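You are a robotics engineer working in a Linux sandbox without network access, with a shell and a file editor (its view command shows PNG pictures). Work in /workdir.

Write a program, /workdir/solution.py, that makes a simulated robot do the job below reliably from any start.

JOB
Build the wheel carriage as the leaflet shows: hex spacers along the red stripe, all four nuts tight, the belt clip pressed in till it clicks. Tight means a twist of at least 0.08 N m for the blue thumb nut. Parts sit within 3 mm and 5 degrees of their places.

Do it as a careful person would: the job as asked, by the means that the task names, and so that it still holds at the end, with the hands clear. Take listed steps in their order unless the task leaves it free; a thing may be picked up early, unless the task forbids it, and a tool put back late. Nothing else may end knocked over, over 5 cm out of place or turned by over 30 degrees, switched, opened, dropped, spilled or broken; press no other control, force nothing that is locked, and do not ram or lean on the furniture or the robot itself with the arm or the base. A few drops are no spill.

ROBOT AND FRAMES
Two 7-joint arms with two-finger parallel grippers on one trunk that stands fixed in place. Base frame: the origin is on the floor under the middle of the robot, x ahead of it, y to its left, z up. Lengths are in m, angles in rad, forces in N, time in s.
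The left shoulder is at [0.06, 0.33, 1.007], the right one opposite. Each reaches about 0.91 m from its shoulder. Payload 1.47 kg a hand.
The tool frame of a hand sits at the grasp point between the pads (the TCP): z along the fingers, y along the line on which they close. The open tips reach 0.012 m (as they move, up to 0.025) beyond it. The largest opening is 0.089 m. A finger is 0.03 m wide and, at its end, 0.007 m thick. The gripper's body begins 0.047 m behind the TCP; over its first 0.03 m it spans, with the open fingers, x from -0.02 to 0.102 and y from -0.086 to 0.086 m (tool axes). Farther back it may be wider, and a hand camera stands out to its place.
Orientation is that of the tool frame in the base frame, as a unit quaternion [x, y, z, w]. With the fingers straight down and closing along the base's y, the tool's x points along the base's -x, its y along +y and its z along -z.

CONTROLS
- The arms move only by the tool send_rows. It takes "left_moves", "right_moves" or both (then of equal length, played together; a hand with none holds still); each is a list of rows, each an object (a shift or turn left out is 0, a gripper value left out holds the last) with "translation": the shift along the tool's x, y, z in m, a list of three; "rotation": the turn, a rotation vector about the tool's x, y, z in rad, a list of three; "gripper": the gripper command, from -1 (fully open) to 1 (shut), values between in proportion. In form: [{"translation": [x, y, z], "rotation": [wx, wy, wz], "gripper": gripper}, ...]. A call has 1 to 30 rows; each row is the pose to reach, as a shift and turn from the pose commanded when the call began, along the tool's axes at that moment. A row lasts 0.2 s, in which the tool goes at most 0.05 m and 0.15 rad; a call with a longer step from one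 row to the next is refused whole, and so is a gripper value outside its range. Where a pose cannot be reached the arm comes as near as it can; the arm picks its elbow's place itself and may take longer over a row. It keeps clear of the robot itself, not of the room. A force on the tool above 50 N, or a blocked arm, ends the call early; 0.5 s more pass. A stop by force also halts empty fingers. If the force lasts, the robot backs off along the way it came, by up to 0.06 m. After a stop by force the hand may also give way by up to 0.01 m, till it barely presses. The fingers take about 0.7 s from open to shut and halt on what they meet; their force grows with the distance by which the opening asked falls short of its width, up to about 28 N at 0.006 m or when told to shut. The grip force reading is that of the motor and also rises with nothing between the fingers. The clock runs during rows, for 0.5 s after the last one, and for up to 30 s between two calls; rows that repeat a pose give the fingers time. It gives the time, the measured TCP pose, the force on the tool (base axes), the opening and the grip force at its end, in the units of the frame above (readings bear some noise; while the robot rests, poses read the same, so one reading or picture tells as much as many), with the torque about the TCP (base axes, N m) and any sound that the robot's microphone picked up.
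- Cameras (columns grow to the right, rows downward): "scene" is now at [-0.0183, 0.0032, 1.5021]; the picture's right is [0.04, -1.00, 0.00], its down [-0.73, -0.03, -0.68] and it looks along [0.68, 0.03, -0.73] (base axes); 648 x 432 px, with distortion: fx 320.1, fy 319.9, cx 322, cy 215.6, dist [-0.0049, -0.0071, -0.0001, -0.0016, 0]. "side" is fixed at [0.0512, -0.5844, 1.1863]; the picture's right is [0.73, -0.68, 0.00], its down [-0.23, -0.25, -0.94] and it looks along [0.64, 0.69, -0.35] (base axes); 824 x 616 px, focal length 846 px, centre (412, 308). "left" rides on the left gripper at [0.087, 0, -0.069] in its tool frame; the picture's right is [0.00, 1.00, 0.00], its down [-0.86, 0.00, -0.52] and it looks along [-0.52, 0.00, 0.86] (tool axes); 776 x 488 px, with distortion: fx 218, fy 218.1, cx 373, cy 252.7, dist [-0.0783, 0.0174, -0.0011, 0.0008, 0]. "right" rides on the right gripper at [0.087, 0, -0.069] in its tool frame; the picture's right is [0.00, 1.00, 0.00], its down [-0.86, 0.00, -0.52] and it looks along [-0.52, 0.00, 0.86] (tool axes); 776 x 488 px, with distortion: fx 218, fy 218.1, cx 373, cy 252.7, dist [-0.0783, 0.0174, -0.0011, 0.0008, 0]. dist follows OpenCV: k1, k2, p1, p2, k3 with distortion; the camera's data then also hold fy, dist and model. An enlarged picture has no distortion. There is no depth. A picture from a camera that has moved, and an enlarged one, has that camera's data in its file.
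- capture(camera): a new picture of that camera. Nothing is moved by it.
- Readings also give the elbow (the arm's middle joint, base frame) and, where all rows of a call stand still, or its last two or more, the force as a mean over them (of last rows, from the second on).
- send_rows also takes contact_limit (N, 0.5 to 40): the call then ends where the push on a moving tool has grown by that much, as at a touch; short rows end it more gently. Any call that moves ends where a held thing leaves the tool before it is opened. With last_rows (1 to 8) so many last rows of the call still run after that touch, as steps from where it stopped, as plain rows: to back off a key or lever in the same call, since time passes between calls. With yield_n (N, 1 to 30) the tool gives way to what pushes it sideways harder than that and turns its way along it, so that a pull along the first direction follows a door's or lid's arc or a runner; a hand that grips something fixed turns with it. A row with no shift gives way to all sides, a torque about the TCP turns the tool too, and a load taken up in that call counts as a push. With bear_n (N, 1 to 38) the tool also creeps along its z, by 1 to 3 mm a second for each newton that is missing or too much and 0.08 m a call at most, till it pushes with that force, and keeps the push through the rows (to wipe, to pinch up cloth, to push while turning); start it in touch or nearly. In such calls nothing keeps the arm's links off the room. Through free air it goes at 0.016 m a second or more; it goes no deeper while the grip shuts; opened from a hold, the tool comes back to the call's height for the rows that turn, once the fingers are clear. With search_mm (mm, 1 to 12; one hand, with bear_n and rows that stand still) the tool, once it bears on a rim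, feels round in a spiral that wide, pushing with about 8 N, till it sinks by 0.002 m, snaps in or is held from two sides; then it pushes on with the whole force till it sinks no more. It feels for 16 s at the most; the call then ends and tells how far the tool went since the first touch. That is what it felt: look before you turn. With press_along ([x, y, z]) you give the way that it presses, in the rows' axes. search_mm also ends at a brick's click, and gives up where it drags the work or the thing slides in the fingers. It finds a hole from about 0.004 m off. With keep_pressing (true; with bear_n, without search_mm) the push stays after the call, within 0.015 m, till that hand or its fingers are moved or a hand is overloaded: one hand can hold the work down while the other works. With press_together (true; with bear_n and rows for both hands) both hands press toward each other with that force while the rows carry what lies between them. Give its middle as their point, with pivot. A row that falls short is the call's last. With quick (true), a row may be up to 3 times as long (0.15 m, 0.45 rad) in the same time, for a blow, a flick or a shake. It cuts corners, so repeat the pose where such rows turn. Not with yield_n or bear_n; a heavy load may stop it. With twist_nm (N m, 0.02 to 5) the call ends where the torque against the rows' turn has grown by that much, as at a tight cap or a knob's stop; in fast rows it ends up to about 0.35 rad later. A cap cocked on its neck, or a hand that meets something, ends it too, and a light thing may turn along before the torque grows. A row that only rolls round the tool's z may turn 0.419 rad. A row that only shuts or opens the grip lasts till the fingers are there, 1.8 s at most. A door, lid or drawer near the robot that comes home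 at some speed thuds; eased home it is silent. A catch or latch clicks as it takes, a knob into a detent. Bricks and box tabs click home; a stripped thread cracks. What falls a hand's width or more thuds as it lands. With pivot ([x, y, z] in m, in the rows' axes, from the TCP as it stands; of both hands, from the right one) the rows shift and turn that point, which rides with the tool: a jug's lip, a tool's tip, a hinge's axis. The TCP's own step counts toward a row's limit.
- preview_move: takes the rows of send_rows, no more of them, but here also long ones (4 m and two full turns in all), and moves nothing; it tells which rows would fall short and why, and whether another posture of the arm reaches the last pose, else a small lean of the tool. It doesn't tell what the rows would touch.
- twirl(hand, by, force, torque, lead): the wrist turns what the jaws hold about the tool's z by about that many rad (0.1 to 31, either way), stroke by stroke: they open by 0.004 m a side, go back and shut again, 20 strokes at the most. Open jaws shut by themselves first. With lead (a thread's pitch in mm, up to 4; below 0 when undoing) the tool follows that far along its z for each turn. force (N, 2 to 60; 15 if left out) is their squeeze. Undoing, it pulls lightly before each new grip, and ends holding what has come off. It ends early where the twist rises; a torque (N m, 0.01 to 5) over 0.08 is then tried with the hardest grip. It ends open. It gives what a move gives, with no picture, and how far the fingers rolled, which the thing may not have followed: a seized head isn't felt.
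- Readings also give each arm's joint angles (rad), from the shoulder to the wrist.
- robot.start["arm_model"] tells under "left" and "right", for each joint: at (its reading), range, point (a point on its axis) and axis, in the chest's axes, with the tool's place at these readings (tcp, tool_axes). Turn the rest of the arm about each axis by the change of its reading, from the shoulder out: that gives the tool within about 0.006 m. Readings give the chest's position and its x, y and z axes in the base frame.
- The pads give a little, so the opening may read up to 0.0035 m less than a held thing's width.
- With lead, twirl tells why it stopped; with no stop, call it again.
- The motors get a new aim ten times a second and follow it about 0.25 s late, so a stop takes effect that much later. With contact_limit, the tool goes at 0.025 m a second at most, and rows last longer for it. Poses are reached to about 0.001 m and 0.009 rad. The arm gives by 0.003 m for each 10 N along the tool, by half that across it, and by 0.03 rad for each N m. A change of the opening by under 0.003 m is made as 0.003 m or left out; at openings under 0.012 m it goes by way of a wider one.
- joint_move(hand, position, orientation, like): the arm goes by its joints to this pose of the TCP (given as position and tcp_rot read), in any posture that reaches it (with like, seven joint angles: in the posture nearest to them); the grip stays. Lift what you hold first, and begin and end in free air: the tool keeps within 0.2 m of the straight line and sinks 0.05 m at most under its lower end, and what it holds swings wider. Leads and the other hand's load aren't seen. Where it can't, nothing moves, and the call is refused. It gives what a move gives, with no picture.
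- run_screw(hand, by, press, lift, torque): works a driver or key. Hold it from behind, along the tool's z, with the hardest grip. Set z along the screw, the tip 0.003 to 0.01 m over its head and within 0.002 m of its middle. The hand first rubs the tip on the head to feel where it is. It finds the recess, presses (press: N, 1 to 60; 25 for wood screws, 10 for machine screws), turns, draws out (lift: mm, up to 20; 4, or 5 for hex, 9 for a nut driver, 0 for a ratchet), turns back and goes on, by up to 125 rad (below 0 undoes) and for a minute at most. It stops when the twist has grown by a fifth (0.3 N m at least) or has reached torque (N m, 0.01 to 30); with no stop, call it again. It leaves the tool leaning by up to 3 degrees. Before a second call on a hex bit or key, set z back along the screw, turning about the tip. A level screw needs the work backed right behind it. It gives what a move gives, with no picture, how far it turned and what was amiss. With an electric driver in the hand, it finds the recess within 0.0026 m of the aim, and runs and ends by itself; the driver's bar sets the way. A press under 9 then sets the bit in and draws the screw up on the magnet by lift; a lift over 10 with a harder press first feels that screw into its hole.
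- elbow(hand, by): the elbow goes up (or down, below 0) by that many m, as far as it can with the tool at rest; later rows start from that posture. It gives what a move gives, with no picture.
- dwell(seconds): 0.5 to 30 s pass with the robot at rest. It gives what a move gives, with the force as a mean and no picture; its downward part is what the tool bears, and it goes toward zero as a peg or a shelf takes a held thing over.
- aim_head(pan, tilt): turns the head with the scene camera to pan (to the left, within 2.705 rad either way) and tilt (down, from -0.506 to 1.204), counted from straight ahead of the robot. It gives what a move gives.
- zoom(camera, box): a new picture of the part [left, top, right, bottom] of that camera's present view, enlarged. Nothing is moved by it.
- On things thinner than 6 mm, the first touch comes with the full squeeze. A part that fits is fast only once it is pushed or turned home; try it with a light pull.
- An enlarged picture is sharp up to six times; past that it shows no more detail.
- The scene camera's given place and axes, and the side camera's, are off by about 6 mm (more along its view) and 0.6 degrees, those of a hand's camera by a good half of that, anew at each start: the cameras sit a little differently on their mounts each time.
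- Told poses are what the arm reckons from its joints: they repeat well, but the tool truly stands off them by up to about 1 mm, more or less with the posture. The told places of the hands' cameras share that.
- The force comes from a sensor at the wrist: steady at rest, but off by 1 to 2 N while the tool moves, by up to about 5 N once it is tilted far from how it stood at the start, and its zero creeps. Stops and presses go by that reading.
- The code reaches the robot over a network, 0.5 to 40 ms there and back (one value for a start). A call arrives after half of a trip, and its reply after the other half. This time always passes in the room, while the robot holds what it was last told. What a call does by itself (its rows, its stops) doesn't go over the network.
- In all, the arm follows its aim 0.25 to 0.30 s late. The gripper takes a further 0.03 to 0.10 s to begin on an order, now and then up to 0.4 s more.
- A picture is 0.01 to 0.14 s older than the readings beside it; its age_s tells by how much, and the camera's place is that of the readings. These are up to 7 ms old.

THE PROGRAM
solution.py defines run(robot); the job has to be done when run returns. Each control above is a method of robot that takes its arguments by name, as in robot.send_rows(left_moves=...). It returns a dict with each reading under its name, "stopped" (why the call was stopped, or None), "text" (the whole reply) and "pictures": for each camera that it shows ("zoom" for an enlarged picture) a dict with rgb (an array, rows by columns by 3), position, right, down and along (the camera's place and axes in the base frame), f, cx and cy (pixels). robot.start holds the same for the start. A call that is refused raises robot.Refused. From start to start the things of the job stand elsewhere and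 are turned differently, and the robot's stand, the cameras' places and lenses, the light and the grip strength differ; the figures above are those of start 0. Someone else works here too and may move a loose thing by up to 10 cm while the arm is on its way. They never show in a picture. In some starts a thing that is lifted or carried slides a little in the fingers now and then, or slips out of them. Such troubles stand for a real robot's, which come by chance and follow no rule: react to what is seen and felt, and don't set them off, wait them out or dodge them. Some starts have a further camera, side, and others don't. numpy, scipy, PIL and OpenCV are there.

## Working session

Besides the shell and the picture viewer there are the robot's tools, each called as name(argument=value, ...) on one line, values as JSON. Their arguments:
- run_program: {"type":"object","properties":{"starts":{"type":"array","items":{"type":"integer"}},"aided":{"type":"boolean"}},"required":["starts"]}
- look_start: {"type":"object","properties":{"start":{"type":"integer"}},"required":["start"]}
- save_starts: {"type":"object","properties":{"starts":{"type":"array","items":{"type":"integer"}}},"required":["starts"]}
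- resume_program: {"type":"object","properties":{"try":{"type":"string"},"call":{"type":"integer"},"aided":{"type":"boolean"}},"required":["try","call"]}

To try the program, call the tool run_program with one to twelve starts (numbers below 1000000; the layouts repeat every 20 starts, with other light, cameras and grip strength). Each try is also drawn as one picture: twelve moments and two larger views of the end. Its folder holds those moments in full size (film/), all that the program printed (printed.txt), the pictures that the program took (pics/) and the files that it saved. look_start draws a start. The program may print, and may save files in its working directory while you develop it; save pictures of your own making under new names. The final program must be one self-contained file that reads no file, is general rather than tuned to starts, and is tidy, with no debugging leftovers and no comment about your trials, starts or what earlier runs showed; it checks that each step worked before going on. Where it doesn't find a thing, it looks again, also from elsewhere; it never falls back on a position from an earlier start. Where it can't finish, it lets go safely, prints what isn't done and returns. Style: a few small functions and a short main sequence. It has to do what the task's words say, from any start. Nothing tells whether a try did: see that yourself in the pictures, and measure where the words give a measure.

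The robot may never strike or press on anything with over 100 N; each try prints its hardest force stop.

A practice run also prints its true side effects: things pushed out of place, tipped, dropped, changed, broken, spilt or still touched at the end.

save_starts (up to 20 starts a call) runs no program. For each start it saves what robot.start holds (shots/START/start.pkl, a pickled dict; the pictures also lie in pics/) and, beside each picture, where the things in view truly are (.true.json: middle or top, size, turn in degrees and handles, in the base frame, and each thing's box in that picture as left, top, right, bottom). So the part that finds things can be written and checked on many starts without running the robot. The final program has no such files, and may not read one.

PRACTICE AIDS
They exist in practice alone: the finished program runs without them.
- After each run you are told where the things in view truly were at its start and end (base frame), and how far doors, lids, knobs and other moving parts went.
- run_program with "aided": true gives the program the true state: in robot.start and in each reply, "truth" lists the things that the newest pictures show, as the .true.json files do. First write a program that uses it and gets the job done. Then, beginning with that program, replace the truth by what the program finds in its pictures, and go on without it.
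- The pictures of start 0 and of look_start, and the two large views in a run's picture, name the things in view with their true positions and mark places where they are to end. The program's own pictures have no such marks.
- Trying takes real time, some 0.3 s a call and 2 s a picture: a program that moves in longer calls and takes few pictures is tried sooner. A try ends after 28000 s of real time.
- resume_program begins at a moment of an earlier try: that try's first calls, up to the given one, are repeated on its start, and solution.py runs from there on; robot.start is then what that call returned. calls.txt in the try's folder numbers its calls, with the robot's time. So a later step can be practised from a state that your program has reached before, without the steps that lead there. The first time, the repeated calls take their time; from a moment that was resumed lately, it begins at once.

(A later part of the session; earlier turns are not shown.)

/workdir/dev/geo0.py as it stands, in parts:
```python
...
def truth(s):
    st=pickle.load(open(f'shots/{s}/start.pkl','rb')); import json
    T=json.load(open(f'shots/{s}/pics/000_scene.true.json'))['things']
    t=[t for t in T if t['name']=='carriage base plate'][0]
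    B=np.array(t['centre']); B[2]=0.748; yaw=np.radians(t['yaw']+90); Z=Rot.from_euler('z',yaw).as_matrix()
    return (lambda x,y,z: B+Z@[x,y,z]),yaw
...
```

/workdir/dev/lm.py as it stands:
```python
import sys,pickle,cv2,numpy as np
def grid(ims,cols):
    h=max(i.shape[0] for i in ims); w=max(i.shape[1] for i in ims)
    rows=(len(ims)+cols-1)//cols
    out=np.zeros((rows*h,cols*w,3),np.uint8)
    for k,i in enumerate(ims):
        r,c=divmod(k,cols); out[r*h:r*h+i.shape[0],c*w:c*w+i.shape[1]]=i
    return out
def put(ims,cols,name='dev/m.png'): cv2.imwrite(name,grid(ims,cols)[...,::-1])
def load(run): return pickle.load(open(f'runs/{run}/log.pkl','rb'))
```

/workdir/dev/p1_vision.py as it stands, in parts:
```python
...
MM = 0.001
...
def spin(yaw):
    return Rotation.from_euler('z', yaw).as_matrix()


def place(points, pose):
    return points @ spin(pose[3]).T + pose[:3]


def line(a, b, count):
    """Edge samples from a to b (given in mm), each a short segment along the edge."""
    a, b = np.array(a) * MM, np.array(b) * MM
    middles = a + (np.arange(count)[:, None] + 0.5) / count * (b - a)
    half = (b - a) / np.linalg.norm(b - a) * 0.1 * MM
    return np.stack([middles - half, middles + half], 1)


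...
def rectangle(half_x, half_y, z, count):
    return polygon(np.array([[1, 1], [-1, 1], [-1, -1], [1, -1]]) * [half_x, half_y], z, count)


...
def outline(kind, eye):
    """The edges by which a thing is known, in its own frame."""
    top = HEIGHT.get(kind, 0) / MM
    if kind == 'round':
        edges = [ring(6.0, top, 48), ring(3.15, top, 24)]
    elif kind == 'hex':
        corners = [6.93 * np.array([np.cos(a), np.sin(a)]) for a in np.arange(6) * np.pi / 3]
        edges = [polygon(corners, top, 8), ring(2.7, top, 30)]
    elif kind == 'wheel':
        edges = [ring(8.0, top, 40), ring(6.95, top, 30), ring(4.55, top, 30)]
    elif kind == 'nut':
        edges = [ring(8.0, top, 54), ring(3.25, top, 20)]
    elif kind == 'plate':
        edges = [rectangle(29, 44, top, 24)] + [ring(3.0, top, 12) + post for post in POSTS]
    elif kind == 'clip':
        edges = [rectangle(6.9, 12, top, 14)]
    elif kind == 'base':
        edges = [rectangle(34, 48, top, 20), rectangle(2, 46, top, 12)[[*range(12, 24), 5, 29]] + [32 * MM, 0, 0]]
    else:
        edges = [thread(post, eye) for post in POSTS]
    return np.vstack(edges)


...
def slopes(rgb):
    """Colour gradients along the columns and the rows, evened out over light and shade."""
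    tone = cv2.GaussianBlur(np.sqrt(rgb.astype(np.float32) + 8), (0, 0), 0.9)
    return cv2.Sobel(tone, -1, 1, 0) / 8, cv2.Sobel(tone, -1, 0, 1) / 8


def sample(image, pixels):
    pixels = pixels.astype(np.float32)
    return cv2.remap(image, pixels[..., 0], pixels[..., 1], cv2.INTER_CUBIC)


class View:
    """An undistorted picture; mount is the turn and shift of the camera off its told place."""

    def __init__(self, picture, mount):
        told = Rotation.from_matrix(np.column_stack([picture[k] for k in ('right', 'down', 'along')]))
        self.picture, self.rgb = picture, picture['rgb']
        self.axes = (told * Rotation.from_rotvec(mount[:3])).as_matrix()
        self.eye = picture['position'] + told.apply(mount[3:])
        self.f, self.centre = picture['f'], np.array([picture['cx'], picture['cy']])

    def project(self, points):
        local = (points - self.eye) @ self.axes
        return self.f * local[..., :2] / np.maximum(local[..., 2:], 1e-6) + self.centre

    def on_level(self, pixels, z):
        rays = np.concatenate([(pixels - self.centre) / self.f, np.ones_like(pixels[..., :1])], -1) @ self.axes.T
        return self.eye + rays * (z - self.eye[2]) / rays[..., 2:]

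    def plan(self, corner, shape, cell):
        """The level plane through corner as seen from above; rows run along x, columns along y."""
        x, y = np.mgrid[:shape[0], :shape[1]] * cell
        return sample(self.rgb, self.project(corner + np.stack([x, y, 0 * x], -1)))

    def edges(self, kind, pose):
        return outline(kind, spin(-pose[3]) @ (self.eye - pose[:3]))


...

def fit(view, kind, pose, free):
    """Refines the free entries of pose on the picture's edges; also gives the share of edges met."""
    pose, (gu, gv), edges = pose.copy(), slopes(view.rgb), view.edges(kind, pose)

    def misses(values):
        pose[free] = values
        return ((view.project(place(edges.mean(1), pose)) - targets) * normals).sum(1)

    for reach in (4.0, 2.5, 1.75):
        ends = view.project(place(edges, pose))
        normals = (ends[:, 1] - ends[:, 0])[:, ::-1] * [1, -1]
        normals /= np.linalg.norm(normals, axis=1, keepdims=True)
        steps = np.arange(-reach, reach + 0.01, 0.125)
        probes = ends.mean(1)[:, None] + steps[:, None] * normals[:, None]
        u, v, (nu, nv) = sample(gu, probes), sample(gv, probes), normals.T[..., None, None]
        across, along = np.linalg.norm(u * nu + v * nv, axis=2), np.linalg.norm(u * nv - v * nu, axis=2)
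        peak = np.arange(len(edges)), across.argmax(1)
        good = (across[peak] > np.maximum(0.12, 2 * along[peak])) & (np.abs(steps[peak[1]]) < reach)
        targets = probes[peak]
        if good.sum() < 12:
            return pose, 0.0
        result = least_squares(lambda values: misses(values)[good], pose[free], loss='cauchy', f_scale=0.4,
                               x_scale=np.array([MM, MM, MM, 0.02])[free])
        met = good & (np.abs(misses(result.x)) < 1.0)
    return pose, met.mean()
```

```bash
cd /workdir; python3 - <<'E'
s=open('dev/p1_vision.py').read()
a=s.index('def fit(view')
s=s[:a]+'''def fit(view, kind, pose, free):
    """Refines the free entries of pose on the picture's edges; also gives the share of edges met."""
    pose, (gu, gv), edges = pose.copy(), slopes(view.rgb), view.edges(kind, pose)

    def misses(values):
        pose[free], bloom = values[:-1], values[-1]
        return ((view.project(place(edges.mean(1), pose)) - targets) * normals).sum(1) - bloom * brighter

    for reach in (4.0, 2.5, 2.0):
        ends = view.project(place(edges, pose))
        normals = (ends[:, 1] - ends[:, 0])[:, ::-1] * [1, -1]
        normals /= np.linalg.norm(normals, axis=1, keepdims=True)
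        steps = np.arange(-reach, reach + 0.01, 0.125)
        probes = ends.mean(1)[:, None] + steps[:, None] * normals[:, None]
        u, v, (nu, nv) = sample(gu, probes), sample(gv, probes), normals.T[..., None, None]
        across, along = u * nu + v * nv, u * nv - v * nu
        peak = np.arange(len(edges)), np.linalg.norm(across, axis=2).argmax(1)
        strength = np.linalg.norm(across[peak], axis=1)
        good = (strength > np.maximum(0.12, 2 * np.linalg.norm(along[peak], axis=1))) & (abs(steps[peak[1]]) < reach)
        targets, brighter = probes[peak], np.tanh(2 * across[peak].mean(1))
        if good.sum() < 12:
            return pose, 0.0
        result = least_squares(lambda values: np.r_[misses(values)[good], 0.5 * values[-1]], np.r_[pose[free], 0],
                               loss='cauchy', f_scale=0.4, x_scale=np.r_[np.array([MM, MM, MM, 0.02])[free], 5])
        met = good & (abs(misses(result.x)) < 1.0)
    return pose, met.mean()


def is_green(rgb):
    r, g, b = np.moveaxis(rgb.astype(np.float32), -1, 0)
    return (g > 1.2 * r + 2) & (g > 1.05 * b + 2)


def find_mat(views):
    """The corners of the mat, at the height where the views agree on it best; None if it isn't seen."""
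    cell, best = 5 * MM, (0.3, None)
    for z in np.arange(0.55, 0.95, 0.003):
        corner = np.array([0.2, -0.7, z])
        votes = sum(is_green(view.plan(corner, (190, 280), cell)).astype(np.uint8) for view in views)
        count, labels, stats, _ = cv2.connectedComponentsWithStats(np.minimum(votes, 1))
        shared = np.bincount(labels[votes > 1], minlength=count + 1)
        mat = shared.argmax()
        agreement = (votes[labels == mat] - 1.0).mean() if shared[mat] * cell ** 2 > 0.02 else 0
        if agreement > best[0]:
            box = cv2.boxPoints(cv2.minAreaRect(np.argwhere((labels == mat) & (votes > 1))))
            best = agreement, corner + np.c_[box * cell, np.zeros(4)]
    return best[1]
'''
s=s.replace('''    """An undistorted picture; mount is the turn and shift of the camera off its told place."""

    def __init__(self, picture, mount):''','''    """A picture with its camera; mount is the turn and shift of the camera off its told place."""

    def __init__(self, picture, mount=np.zeros(6)):''')
s=s.replace('''        return self.f * local[..., :2] / np.maximum(local[..., 2:], 1e-6) + self.centre
''','''        flat = local[..., :2] / np.maximum(local[..., 2:], 1e-3)
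        if 'dist' in self.picture:
            r2 = (flat ** 2).sum(-1, keepdims=True).clip(0, 3)
            flat = flat * (1 + self.picture['dist'][0] * r2 + self.picture['dist'][1] * r2 ** 2)
        return self.f * flat + self.centre
''')
s=s.replace('''        edges = [rectangle(34, 48, top, 20), rectangle(2, 46, top, 12)[[*range(12, 24), 5, 29]] + [32 * MM, 0, 0]]
''','''        edges = [line([-33, y, top], [33, y, top], 14) for y in (-48, 48)]
        edges += [line([x, -45, z], [x, 45, z], 20) for x, z in ((-34, 2.5), (30, top), (34, top))]
''')
open('dev/p1_vision.py','w').write(s)
E
python3 dev/t1.py | awk '{print}' | grep -E '^(0|10) ' | cut -c1-100 | grep -vE '_grip|plate|wheel'
cat > dev/t2.py <<'E'
import sys,time; sys.path.insert(0,'dev')
from lm import *
from geo0 import truth
from p1_vision import *
np.set_printoptions(precision=3,suppress=True,linewidth=200)
for s in range(20):
    st=pickle.load(open(f'shots/{s}/start.pkl','rb')); W,yaw=truth(s)
    t=time.time(); m=find_mat([View(st['pictures'][k]) for k in('scene','left','right')])
    if m is None: print(s,None); continue
    r=(m-W(0,0,0))@spin(yaw); print(s,r.min(0),r.max(0),'%.1f'%(time.time()-t), st['left_tcp_rot'],st['right_tcp_rot'])
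E
python3 dev/t2.py
```

```text
0 base base [ 4.81 -0.52  0.    0.25] 0.43 zfree [ 4.47 -0.18  0.27  0.21] 0.44 0.06 0.02
0 base posts [-0.64 -0.38  0.    0.04] 0.46 zfree [-1.27 -0.65  0.68  0.14] 0.83 0.05 0.02
0 base base [ 4.34 -0.05  0.    0.23] 0.48 zfree [ 4.39 -0.06 -0.08  0.23] 0.48 0.05 0.02
0 base posts [-0.81 -0.47  0.   -0.03] 0.46 zfree [-1.14 -0.57  0.79  0.15] 0.75 0.04 0.03
0 round round [-0.56 -0.01  0.    0.  ] 0.88 zfree [-1.69 -0.04  1.77  0.  ] 0.96 0.01 0.01
0 round round [-0.15  0.07  0.    0.  ] 0.83 zfree [-1.39  0.03  1.53  0.  ] 0.93 0.01 0.01
0 round round [0.21 0.13 0.   0.  ] 0.68 zfree [-1.73  0.09  1.87  0.  ] 0.99 0.01 0.02
0 round_held round [-1.3   0.01  0.    0.  ] 0.50 zfree [-3.48  0.    2.09  0.  ] 0.71 0.01 0.01
0 hex hex [-0.46  0.17  0.    0.38] 1.00 zfree [-1.19  0.16  1.15  0.21] 1.00 0.01 0.01
0 hex hex [-0.51  0.03  0.    0.04] 1.00 zfree [-1.29  0.02  0.93  0.19] 0.99 0.01 0.01
0 hex hex [-0.43  0.09  0.   -1.39] 0.77 zfree [-1.6   0.07  1.13  0.13] 1.00 0.01 0.01
0 hex_held hex [-1.45 -0.08  0.    0.26] 0.77 zfree [-1.89 -0.09  0.42  0.2 ] 0.77 0.01 0.01
0 clip clip [ 0.65 -0.29  0.    0.06] 0.93 zfree [ 0.66 -0.29 -0.01  0.03] 0.91 0.01 0.01
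0 clip clip [ 0.23 -0.16  0.   -0.06] 0.84 zfree [ 0.71 -0.15 -0.48 -0.12] 0.93 0.02 0.01
0 clip clip [ 0.26 -0.14  0.    0.03] 0.89 zfree [ 0.7  -0.09 -0.77  0.  ] 0.93 0.01 0.01
0 nut nut [0.74 0.83 0.   0.  ] 0.72 zfree [0.7  0.83 0.07 0.  ] 0.72 0.01 0.01
0 nut nut [0.59 0.71 0.   0.  ] 0.62 zfree [0.57 0.71 0.03 0.  ] 0.62 0.01 0.01
0 nut nut [1.   0.71 0.   0.  ] 0.72 zfree [0.59 0.71 0.42 0.  ] 0.77 0.01 0.01
0 nut_held nut [0.43 0.42 0.   0.  ] 0.74 zfree [ 0.46  0.43 -0.04  0.  ] 0.74 0.01 0.01
10 base base [2.   0.94 0.   0.47] 0.62 zfree [ 2.18  0.92 -0.19  0.43] 0.65 0.06 0.01
10 base posts [0.34 1.02 0.   0.21] 0.66 zfree [0.25 1.01 0.35 0.39] 0.81 0.05 0.02
10 base base [1.38 0.86 0.   0.42] 0.58 zfree [ 1.82  0.85 -0.64  0.45] 0.67 0.05 0.03
10 base posts [0.53 0.9  0.   0.43] 0.73 zfree [0.33 0.89 0.41 0.42] 0.74 0.04 0.02
10 round round [-0.11  1.08  0.    0.  ] 0.88 zfree [-1.06  1.16  1.6   0.  ] 0.90 0.01 0.01
10 round round [0.03 1.03 0.   0.  ] 0.72 zfree [-1.3   1.13  1.73  0.  ] 0.94 0.01 0.01
10 round round [-0.12  1.17  0.    0.  ] 0.68 zfree [-1.39  1.26  1.31  0.  ] 0.97 0.01 0.01
10 round_held round [0.14 0.77 0.   0.  ] 0.61 zfree [-1.14  0.88  1.31  0.  ] 0.74 0.01 0.01
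10 hex hex [-0.62  1.51  0.    0.26] 1.00 zfree [-1.16  1.55  0.88  0.34] 1.00 0.01 0.01
10 hex hex [-0.54  1.54  0.    0.31] 1.00 zfree [-0.96  1.58  0.55  0.32] 1.00 0.01 0.01
10 hex hex [-0.21  1.61  0.   -0.98] 0.74 zfree [-1.26  1.7   1.08  0.48] 1.00 0.01 0.02
10 hex_held hex [-1.26  0.32  0.    0.75] 0.76 zfree [-1.95  0.37  0.72  0.51] 0.79 0.01 0.01
10 clip clip [ 1.99 -0.32  0.    0.36] 0.95 zfree [ 1.24 -0.33  0.77  0.37] 0.93 0.01 0.01
10 clip clip [1.7  0.03 0.   0.16] 0.77 zfree [ 0.91 -0.08  0.77  0.24] 0.84 0.02 0.01
10 clip clip [ 1.65 -0.01  0.    0.27] 0.77 zfree [ 0.73 -0.11  1.54  0.34] 0.91 0.01 0.02
10 nut nut [1.03 0.08 0.   0.  ] 0.72 zfree [0.49 0.16 0.92 0.  ] 0.72 0.01 0.01
10 nut nut [1.07 0.1  0.   0.  ] 0.50 zfree [-2.18  0.47  4.19  0.  ] 0.58 0.01 0.01
10 nut nut [1.  0.3 0.  0. ] 0.70 zfree [0.16 0.41 1.03 0.  ] 0.89 0.01 0.01
10 nut_held nut [ 0.27 -0.03  0.    0.  ] 0.72 zfree [ 0.03 -0.    0.27  0.  ] 0.74 0.01 0.01
0 [-0.161 -0.279  0.   ] [0.112 0.28  0.   ] 1.9 [0.0, 1.0, 0.0, 0.0] [0.0, 1.0, -0.001, -0.001]
1 [-0.163 -0.284 -0.003] [ 0.107  0.275 -0.003] 1.9 [0.001, 1.0, 0.0, 0.0] [0.001, 1.0, 0.0, 0.0]
2 [-0.161 -0.278 -0.003] [ 0.108  0.271 -0.003] 1.6 [0.001, 1.0, 0.001, 0.0] [0.003, 1.0, 0.001, -0.001]
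3 [-0.165 -0.28   0.006] [0.101 0.272 0.006] 1.9 [0.0, 1.0, 0.0, 0.0] [0.0, 1.0, 0.0, 0.0]
4 [-0.16  -0.27   0.003] [0.11  0.27  0.003] 1.6 [0.001, 1.0, 0.0, 0.0] [0.0, 1.0, 0.0, 0.0]
5 [-0.173 -0.278  0.009] [0.092 0.266 0.009] 1.8 [0.001, 1.0, 0.001, 0.0] [0.0, 1.0, 0.0, 0.0]
6 [-0.167 -0.277  0.009] [0.108 0.273 0.009] 1.6 [0.0, 1.0, -0.001, 0.0] [-0.002, 1.0, 0.0, 0.001]
7 [-0.159 -0.278  0.   ] [0.111 0.281 0.   ] 1.8 [0.002, 1.0, 0.0, 0.001] [-0.003, 1.0, 0.002, 0.0]
8 [-0.162 -0.274  0.009] [0.105 0.275 0.009] 1.6 [0.0, 1.0, 0.0, 0.0] [0.001, 1.0, 0.0, 0.001]
9 [-0.152 -0.284 -0.006] [ 0.121  0.283 -0.006] 1.7 [-0.001, 1.0, 0.001, -0.001] [0.001, 1.0, 0.0, 0.0]
10 [-0.159 -0.282  0.   ] [0.118 0.278 0.   ] 1.7 [0.001, 1.0, 0.0, 0.0] [0.001, 1.0, 0.0, 0.0]
11 [-0.163 -0.282 -0.003] [ 0.11   0.287 -0.003] 1.9 [0.0, 1.0, 0.0, 0.0] [0.0, 1.0, 0.001, 0.0]
12 [-0.16  -0.277  0.009] [0.11  0.273 0.009] 1.7 [0.001, 1.0, 0.0, 0.0] [0.0, 1.0, 0.0, 0.0]
13 [-0.16  -0.282 -0.003] [ 0.12   0.278 -0.003] 1.8 [0.001, 1.0, 0.0, 0.0] [0.001, 1.0, -0.001, 0.001]
14 [-0.166 -0.279  0.   ] [0.104 0.276 0.   ] 1.6 [0.0, 1.0, 0.0, 0.001] [0.001, 1.0, 0.0, 0.0]
15 [-0.149 -0.284 -0.009] [ 0.13   0.276 -0.009] 1.8 [-0.001, 1.0, 0.0, 0.0] [0.001, 1.0, 0.0, 0.0]
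16 [-0.162 -0.276  0.006] [0.103 0.276 0.006] 1.5 [0.001, 1.0, 0.0, 0.0] [0.0, 1.0, 0.001, 0.0]
17 [-0.163 -0.274  0.006] [0.107 0.276 0.006] 1.7 [0.0, 1.0, 0.0, 0.0] [0.0, 1.0, 0.0, 0.0]
18 [-0.162 -0.271  0.006] [0.111 0.282 0.006] 1.7 [0.0, 1.0, 0.0, 0.0] [0.0, 1.0, 0.0, 0.0]
19 [-0.165 -0.276  0.003] [0.098 0.272 0.003] 1.8 [0.001, 1.0, 0.0, 0.0] [0.001, 1.0, 0.0, 0.0]
```

```bash
cd /workdir; ls; ls dev runs; cat dev/p1_vision.py
```

```text
dev
pics
runs
shots
solution.py
start0
dev:
a1.py
base0.py
chk.py
geo0.py
geo1.py
lm.py
m.png
m2.png
m_scene.png
m_side.png
mont.py
mounts.pkl
p1_vision.py
summ.py
t1.py
t2.py

runs:
002_start0
003_start0
004_start0
005_start0
005_start10
005_start5
"""Builds the wheel carriage of the leaflet with two arms and their hand cameras.

Lengths are in m. A pose is [x, y, z, yaw] of the middle of a part's underside; at yaw 0 a
part's long side lies along y and the base's red stripe points away from the robot.
"""
import cv2
import numpy as np
from scipy.optimize import least_squares
from scipy.spatial.transform import Rotation

MM = 0.001
UP = np.array([0.0, 0.0, 1.0])

# The kit.
HEIGHT = dict(round=9 * MM, hex=9 * MM, wheel=11 * MM, nut=12 * MM, plate=4 * MM, clip=18.5 * MM, base=6 * MM)
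WIDTH = dict(round=12 * MM, hex=12 * MM, wheel=24 * MM, nut=16 * MM, plate=19 * MM, clip=24 * MM, base=69 * MM)
POSTS = np.array([[20, 32, 0], [20, -32, 0], [-20, 32, 0], [-20, -32, 0]]) * MM  # stripe side first
POST_TOP = 52.5 * MM
SOCKET = 6 * MM
PLATE_STAND = 9 * MM


# ---------------------------------------------------------------- shapes

def spin(yaw):
    return Rotation.from_euler('z', yaw).as_matrix()


def place(points, pose):
    return points @ spin(pose[3]).T + pose[:3]


def line(a, b, count):
    """Edge samples from a to b (given in mm), each a short segment along the edge."""
    a, b = np.array(a) * MM, np.array(b) * MM
    middles = a + (np.arange(count)[:, None] + 0.5) / count * (b - a)
    half = (b - a) / np.linalg.norm(b - a) * 0.1 * MM
    return np.stack([middles - half, middles + half], 1)


def ring(radius, z, count, middle=0.0, arc=2 * np.pi):
    angles = middle + ((np.arange(count)[:, None] + 0.5) / count - 0.5) * arc + [-0.02, 0.02]
    return np.stack([radius * np.cos(angles), radius * np.sin(angles), z + 0 * angles], -1) * MM


def polygon(corners, z, count):
    return np.vstack([line([*a, z], [*b, z], count) for a, b in zip(corners, np.roll(corners, -1, 0))])


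def rectangle(half_x, half_y, z, count):
    return polygon(np.array([[1, 1], [-1, 1], [-1, -1], [1, -1]]) * [half_x, half_y], z, count)


def thread(post, eye):
    """The bright threaded end of a post as seen from eye."""
    bearing = np.arctan2(*(eye - post)[1::-1])
    x, y, top = -2.5 * np.sin(bearing), 2.5 * np.cos(bearing), POST_TOP / MM
    sides = [line([s * x, s * y, top - 12], [s * x, s * y, top - 2.5], 10) for s in (1, -1)]
    return np.vstack(sides + [ring(1.5, top, 20)]) + post


def outline(kind, eye):
    """The edges by which a thing is known, in its own frame."""
    top = HEIGHT.get(kind, 0) / MM
    if kind == 'round':
        edges = [ring(6.0, top, 48), ring(3.15, top, 24)]
    elif kind == 'hex':
        corners = [6.93 * np.array([np.cos(a), np.sin(a)]) for a in np.arange(6) * np.pi / 3]
        edges = [polygon(corners, top, 8), ring(2.7, top, 30)]
    elif kind == 'wheel':
        edges = [ring(8.0, top, 40), ring(6.95, top, 30), ring(4.55, top, 30)]
    elif kind == 'nut':
        edges = [ring(8.0, top, 54), ring(3.25, top, 20)]
    elif kind == 'plate':
        edges = [rectangle(29, 44, top, 24)] + [ring(3.0, top, 12) + post for post in POSTS]
    elif kind == 'clip':
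        edges = [rectangle(6.9, 12, top, 14)]
    elif kind == 'base':
        edges = [line([-33, y, top], [33, y, top], 14) for y in (-48, 48)]
        edges += [line([x, -45, z], [x, 45, z], 20) for x, z in ((-34, 2.5), (30, top), (34, top))]
    else:
        edges = [thread(post, eye) for post in POSTS]
    return np.vstack(edges)


# ---------------------------------------------------------------- seeing

def slopes(rgb):
    """Colour gradients along the columns and the rows, evened out over light and shade."""
    tone = cv2.GaussianBlur(np.sqrt(rgb.astype(np.float32) + 8), (0, 0), 0.9)
    return cv2.Sobel(tone, -1, 1, 0) / 8, cv2.Sobel(tone, -1, 0, 1) / 8


def sample(image, pixels):
    pixels = pixels.astype(np.float32)
    return cv2.remap(image, pixels[..., 0], pixels[..., 1], cv2.INTER_CUBIC)


class View:
    """A picture with its camera; mount is the turn and shift of the camera off its told place."""

    def __init__(self, picture, mount=np.zeros(6)):
        told = Rotation.from_matrix(np.column_stack([picture[k] for k in ('right', 'down', 'along')]))
        self.picture, self.rgb = picture, picture['rgb']
        self.axes = (told * Rotation.from_rotvec(mount[:3])).as_matrix()
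        self.eye = picture['position'] + told.apply(mount[3:])
        self.f, self.centre = picture['f'], np.array([picture['cx'], picture['cy']])

    def project(self, points):
        local = (points - self.eye) @ self.axes
        flat = local[..., :2] / np.maximum(local[..., 2:], 1e-3)
        if 'dist' in self.picture:
            r2 = (flat ** 2).sum(-1, keepdims=True).clip(0, 3)
            flat = flat * (1 + self.picture['dist'][0] * r2 + self.picture['dist'][1] * r2 ** 2)
        return self.f * flat + self.centre

    def on_level(self, pixels, z):
        rays = np.concatenate([(pixels - self.centre) / self.f, np.ones_like(pixels[..., :1])], -1) @ self.axes.T
        return self.eye + rays * (z - self.eye[2]) / rays[..., 2:]

    def plan(self, corner, shape, cell):
        """The level plane through corner as seen from above; rows run along x, columns along y."""
        x, y = np.mgrid[:shape[0], :shape[1]] * cell
        return sample(self.rgb, self.project(corner + np.stack([x, y, 0 * x], -1)))

    def edges(self, kind, pose):
        return outline(kind, spin(-pose[3]) @ (self.eye - pose[:3]))


def search(view, kind, guess, span, turns=(0.0,), count=1):
    """The poses within span (in x and y) of guess at which the outline matches best."""
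    top = guess[2] + HEIGHT.get(kind, POST_TOP)
    cell = np.linalg.norm(view.eye - [*guess[:2], top]) / view.f
    traces = [view.on_level(view.project(place(view.edges(kind, pose), pose)), top)[..., :2] - guess[:2]
              for pose in guess + np.outer(turns, [0, 0, 0, 1])]
    rim, reach = int(np.abs(traces).max() / cell) + 2, np.ceil(np.ones(2) * span / cell).astype(int)
    gy, gx = slopes(view.plan(np.r_[guess[:2] - (reach + rim) * cell, top], 2 * (reach + rim) + 1, cell))
    xx, yy, xy = (gx * gx).sum(2), (gy * gy).sum(2), (gx * gy).sum(2)
    field = np.dstack([yy - xx, -2 * xy]) / (xx + yy + 0.2 ** 2)[..., None]
    scores = []
    for trace in traces:
        angle = 2 * np.arctan2(*(trace[:, 1] - trace[:, 0]).T[::-1])
        template = np.zeros((2 * rim + 1, 2 * rim + 1, 2), np.float32)
        rows, columns = np.round(trace.mean(1) / cell).astype(int).T + rim
        np.add.at(template, (rows, columns), np.c_[np.cos(angle), np.sin(angle)] / len(trace))
        scores.append(cv2.matchTemplate(field, template, cv2.TM_CCORR))
    best, turn = np.max(scores, 0), np.argmax(scores, 0)
    poses = []
    for _ in range(count):
        row, column = np.unravel_index(best.argmax(), best.shape)
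        poses.append(guess + np.r_[([row, column] - reach) * cell, 0, turns[turn[row, column]]])
        cv2.circle(best, (int(column), int(row)), int(8 * MM / cell), -1.0, -1)
    return poses


def fit(view, kind, pose, free):
    """Refines the free entries of pose on the picture's edges; also gives the share of edges met."""
    pose, (gu, gv), edges = pose.copy(), slopes(view.rgb), view.edges(kind, pose)

    def misses(values):
        pose[free], bloom = values[:-1], values[-1]
        return ((view.project(place(edges.mean(1), pose)) - targets) * normals).sum(1) - bloom * brighter

    for reach in (4.0, 2.5, 2.0):
        ends = view.project(place(edges, pose))
        normals = (ends[:, 1] - ends[:, 0])[:, ::-1] * [1, -1]
        normals /= np.linalg.norm(normals, axis=1, keepdims=True)
        steps = np.arange(-reach, reach + 0.01, 0.125)
        probes = ends.mean(1)[:, None] + steps[:, None] * normals[:, None]
        u, v, (nu, nv) = sample(gu, probes), sample(gv, probes), normals.T[..., None, None]
        across, along = u * nu + v * nv, u * nv - v * nu
        peak = np.arange(len(edges)), np.linalg.norm(across, axis=2).argmax(1)
        strength = np.linalg.norm(across[peak], axis=1)
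        good = (strength > np.maximum(0.12, 2 * np.linalg.norm(along[peak], axis=1))) & (abs(steps[peak[1]]) < reach)
        targets, brighter = probes[peak], np.tanh(2 * across[peak].mean(1))
        if good.sum() < 12:
            return pose, 0.0
        result = least_squares(lambda values: np.r_[misses(values)[good], 0.5 * values[-1]], np.r_[pose[free], 0],
                               loss='cauchy', f_scale=0.4, x_scale=np.r_[np.array([MM, MM, MM, 0.02])[free], 5])
        met = good & (abs(misses(result.x)) < 1.0)
    return pose, met.mean()


def is_green(rgb):
    r, g, b = np.moveaxis(rgb.astype(np.float32), -1, 0)
    return (g > 1.2 * r + 2) & (g > 1.05 * b + 2)


def find_mat(views):
    """The corners of the mat, at the height where the views agree on it best; None if it isn't seen."""
    cell, best = 5 * MM, (0.3, None)
    for z in np.arange(0.55, 0.95, 0.003):
        corner = np.array([0.2, -0.7, z])
        votes = sum(is_green(view.plan(corner, (190, 280), cell)).astype(np.uint8) for view in views)
        count, labels, stats, _ = cv2.connectedComponentsWithStats(np.minimum(votes, 1))
        shared = np.bincount(labels[votes > 1], minlength=count + 1)
        mat = shared.argmax()
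        agreement = (votes[labels == mat] - 1.0).mean() if shared[mat] * cell ** 2 > 0.02 else 0
        if agreement > best[0]:
            box = cv2.boxPoints(cv2.minAreaRect(np.argwhere((labels == mat) & (votes > 1))))
            best = agreement, corner + np.c_[box * cell, np.zeros(4)]
    return best[1]
```

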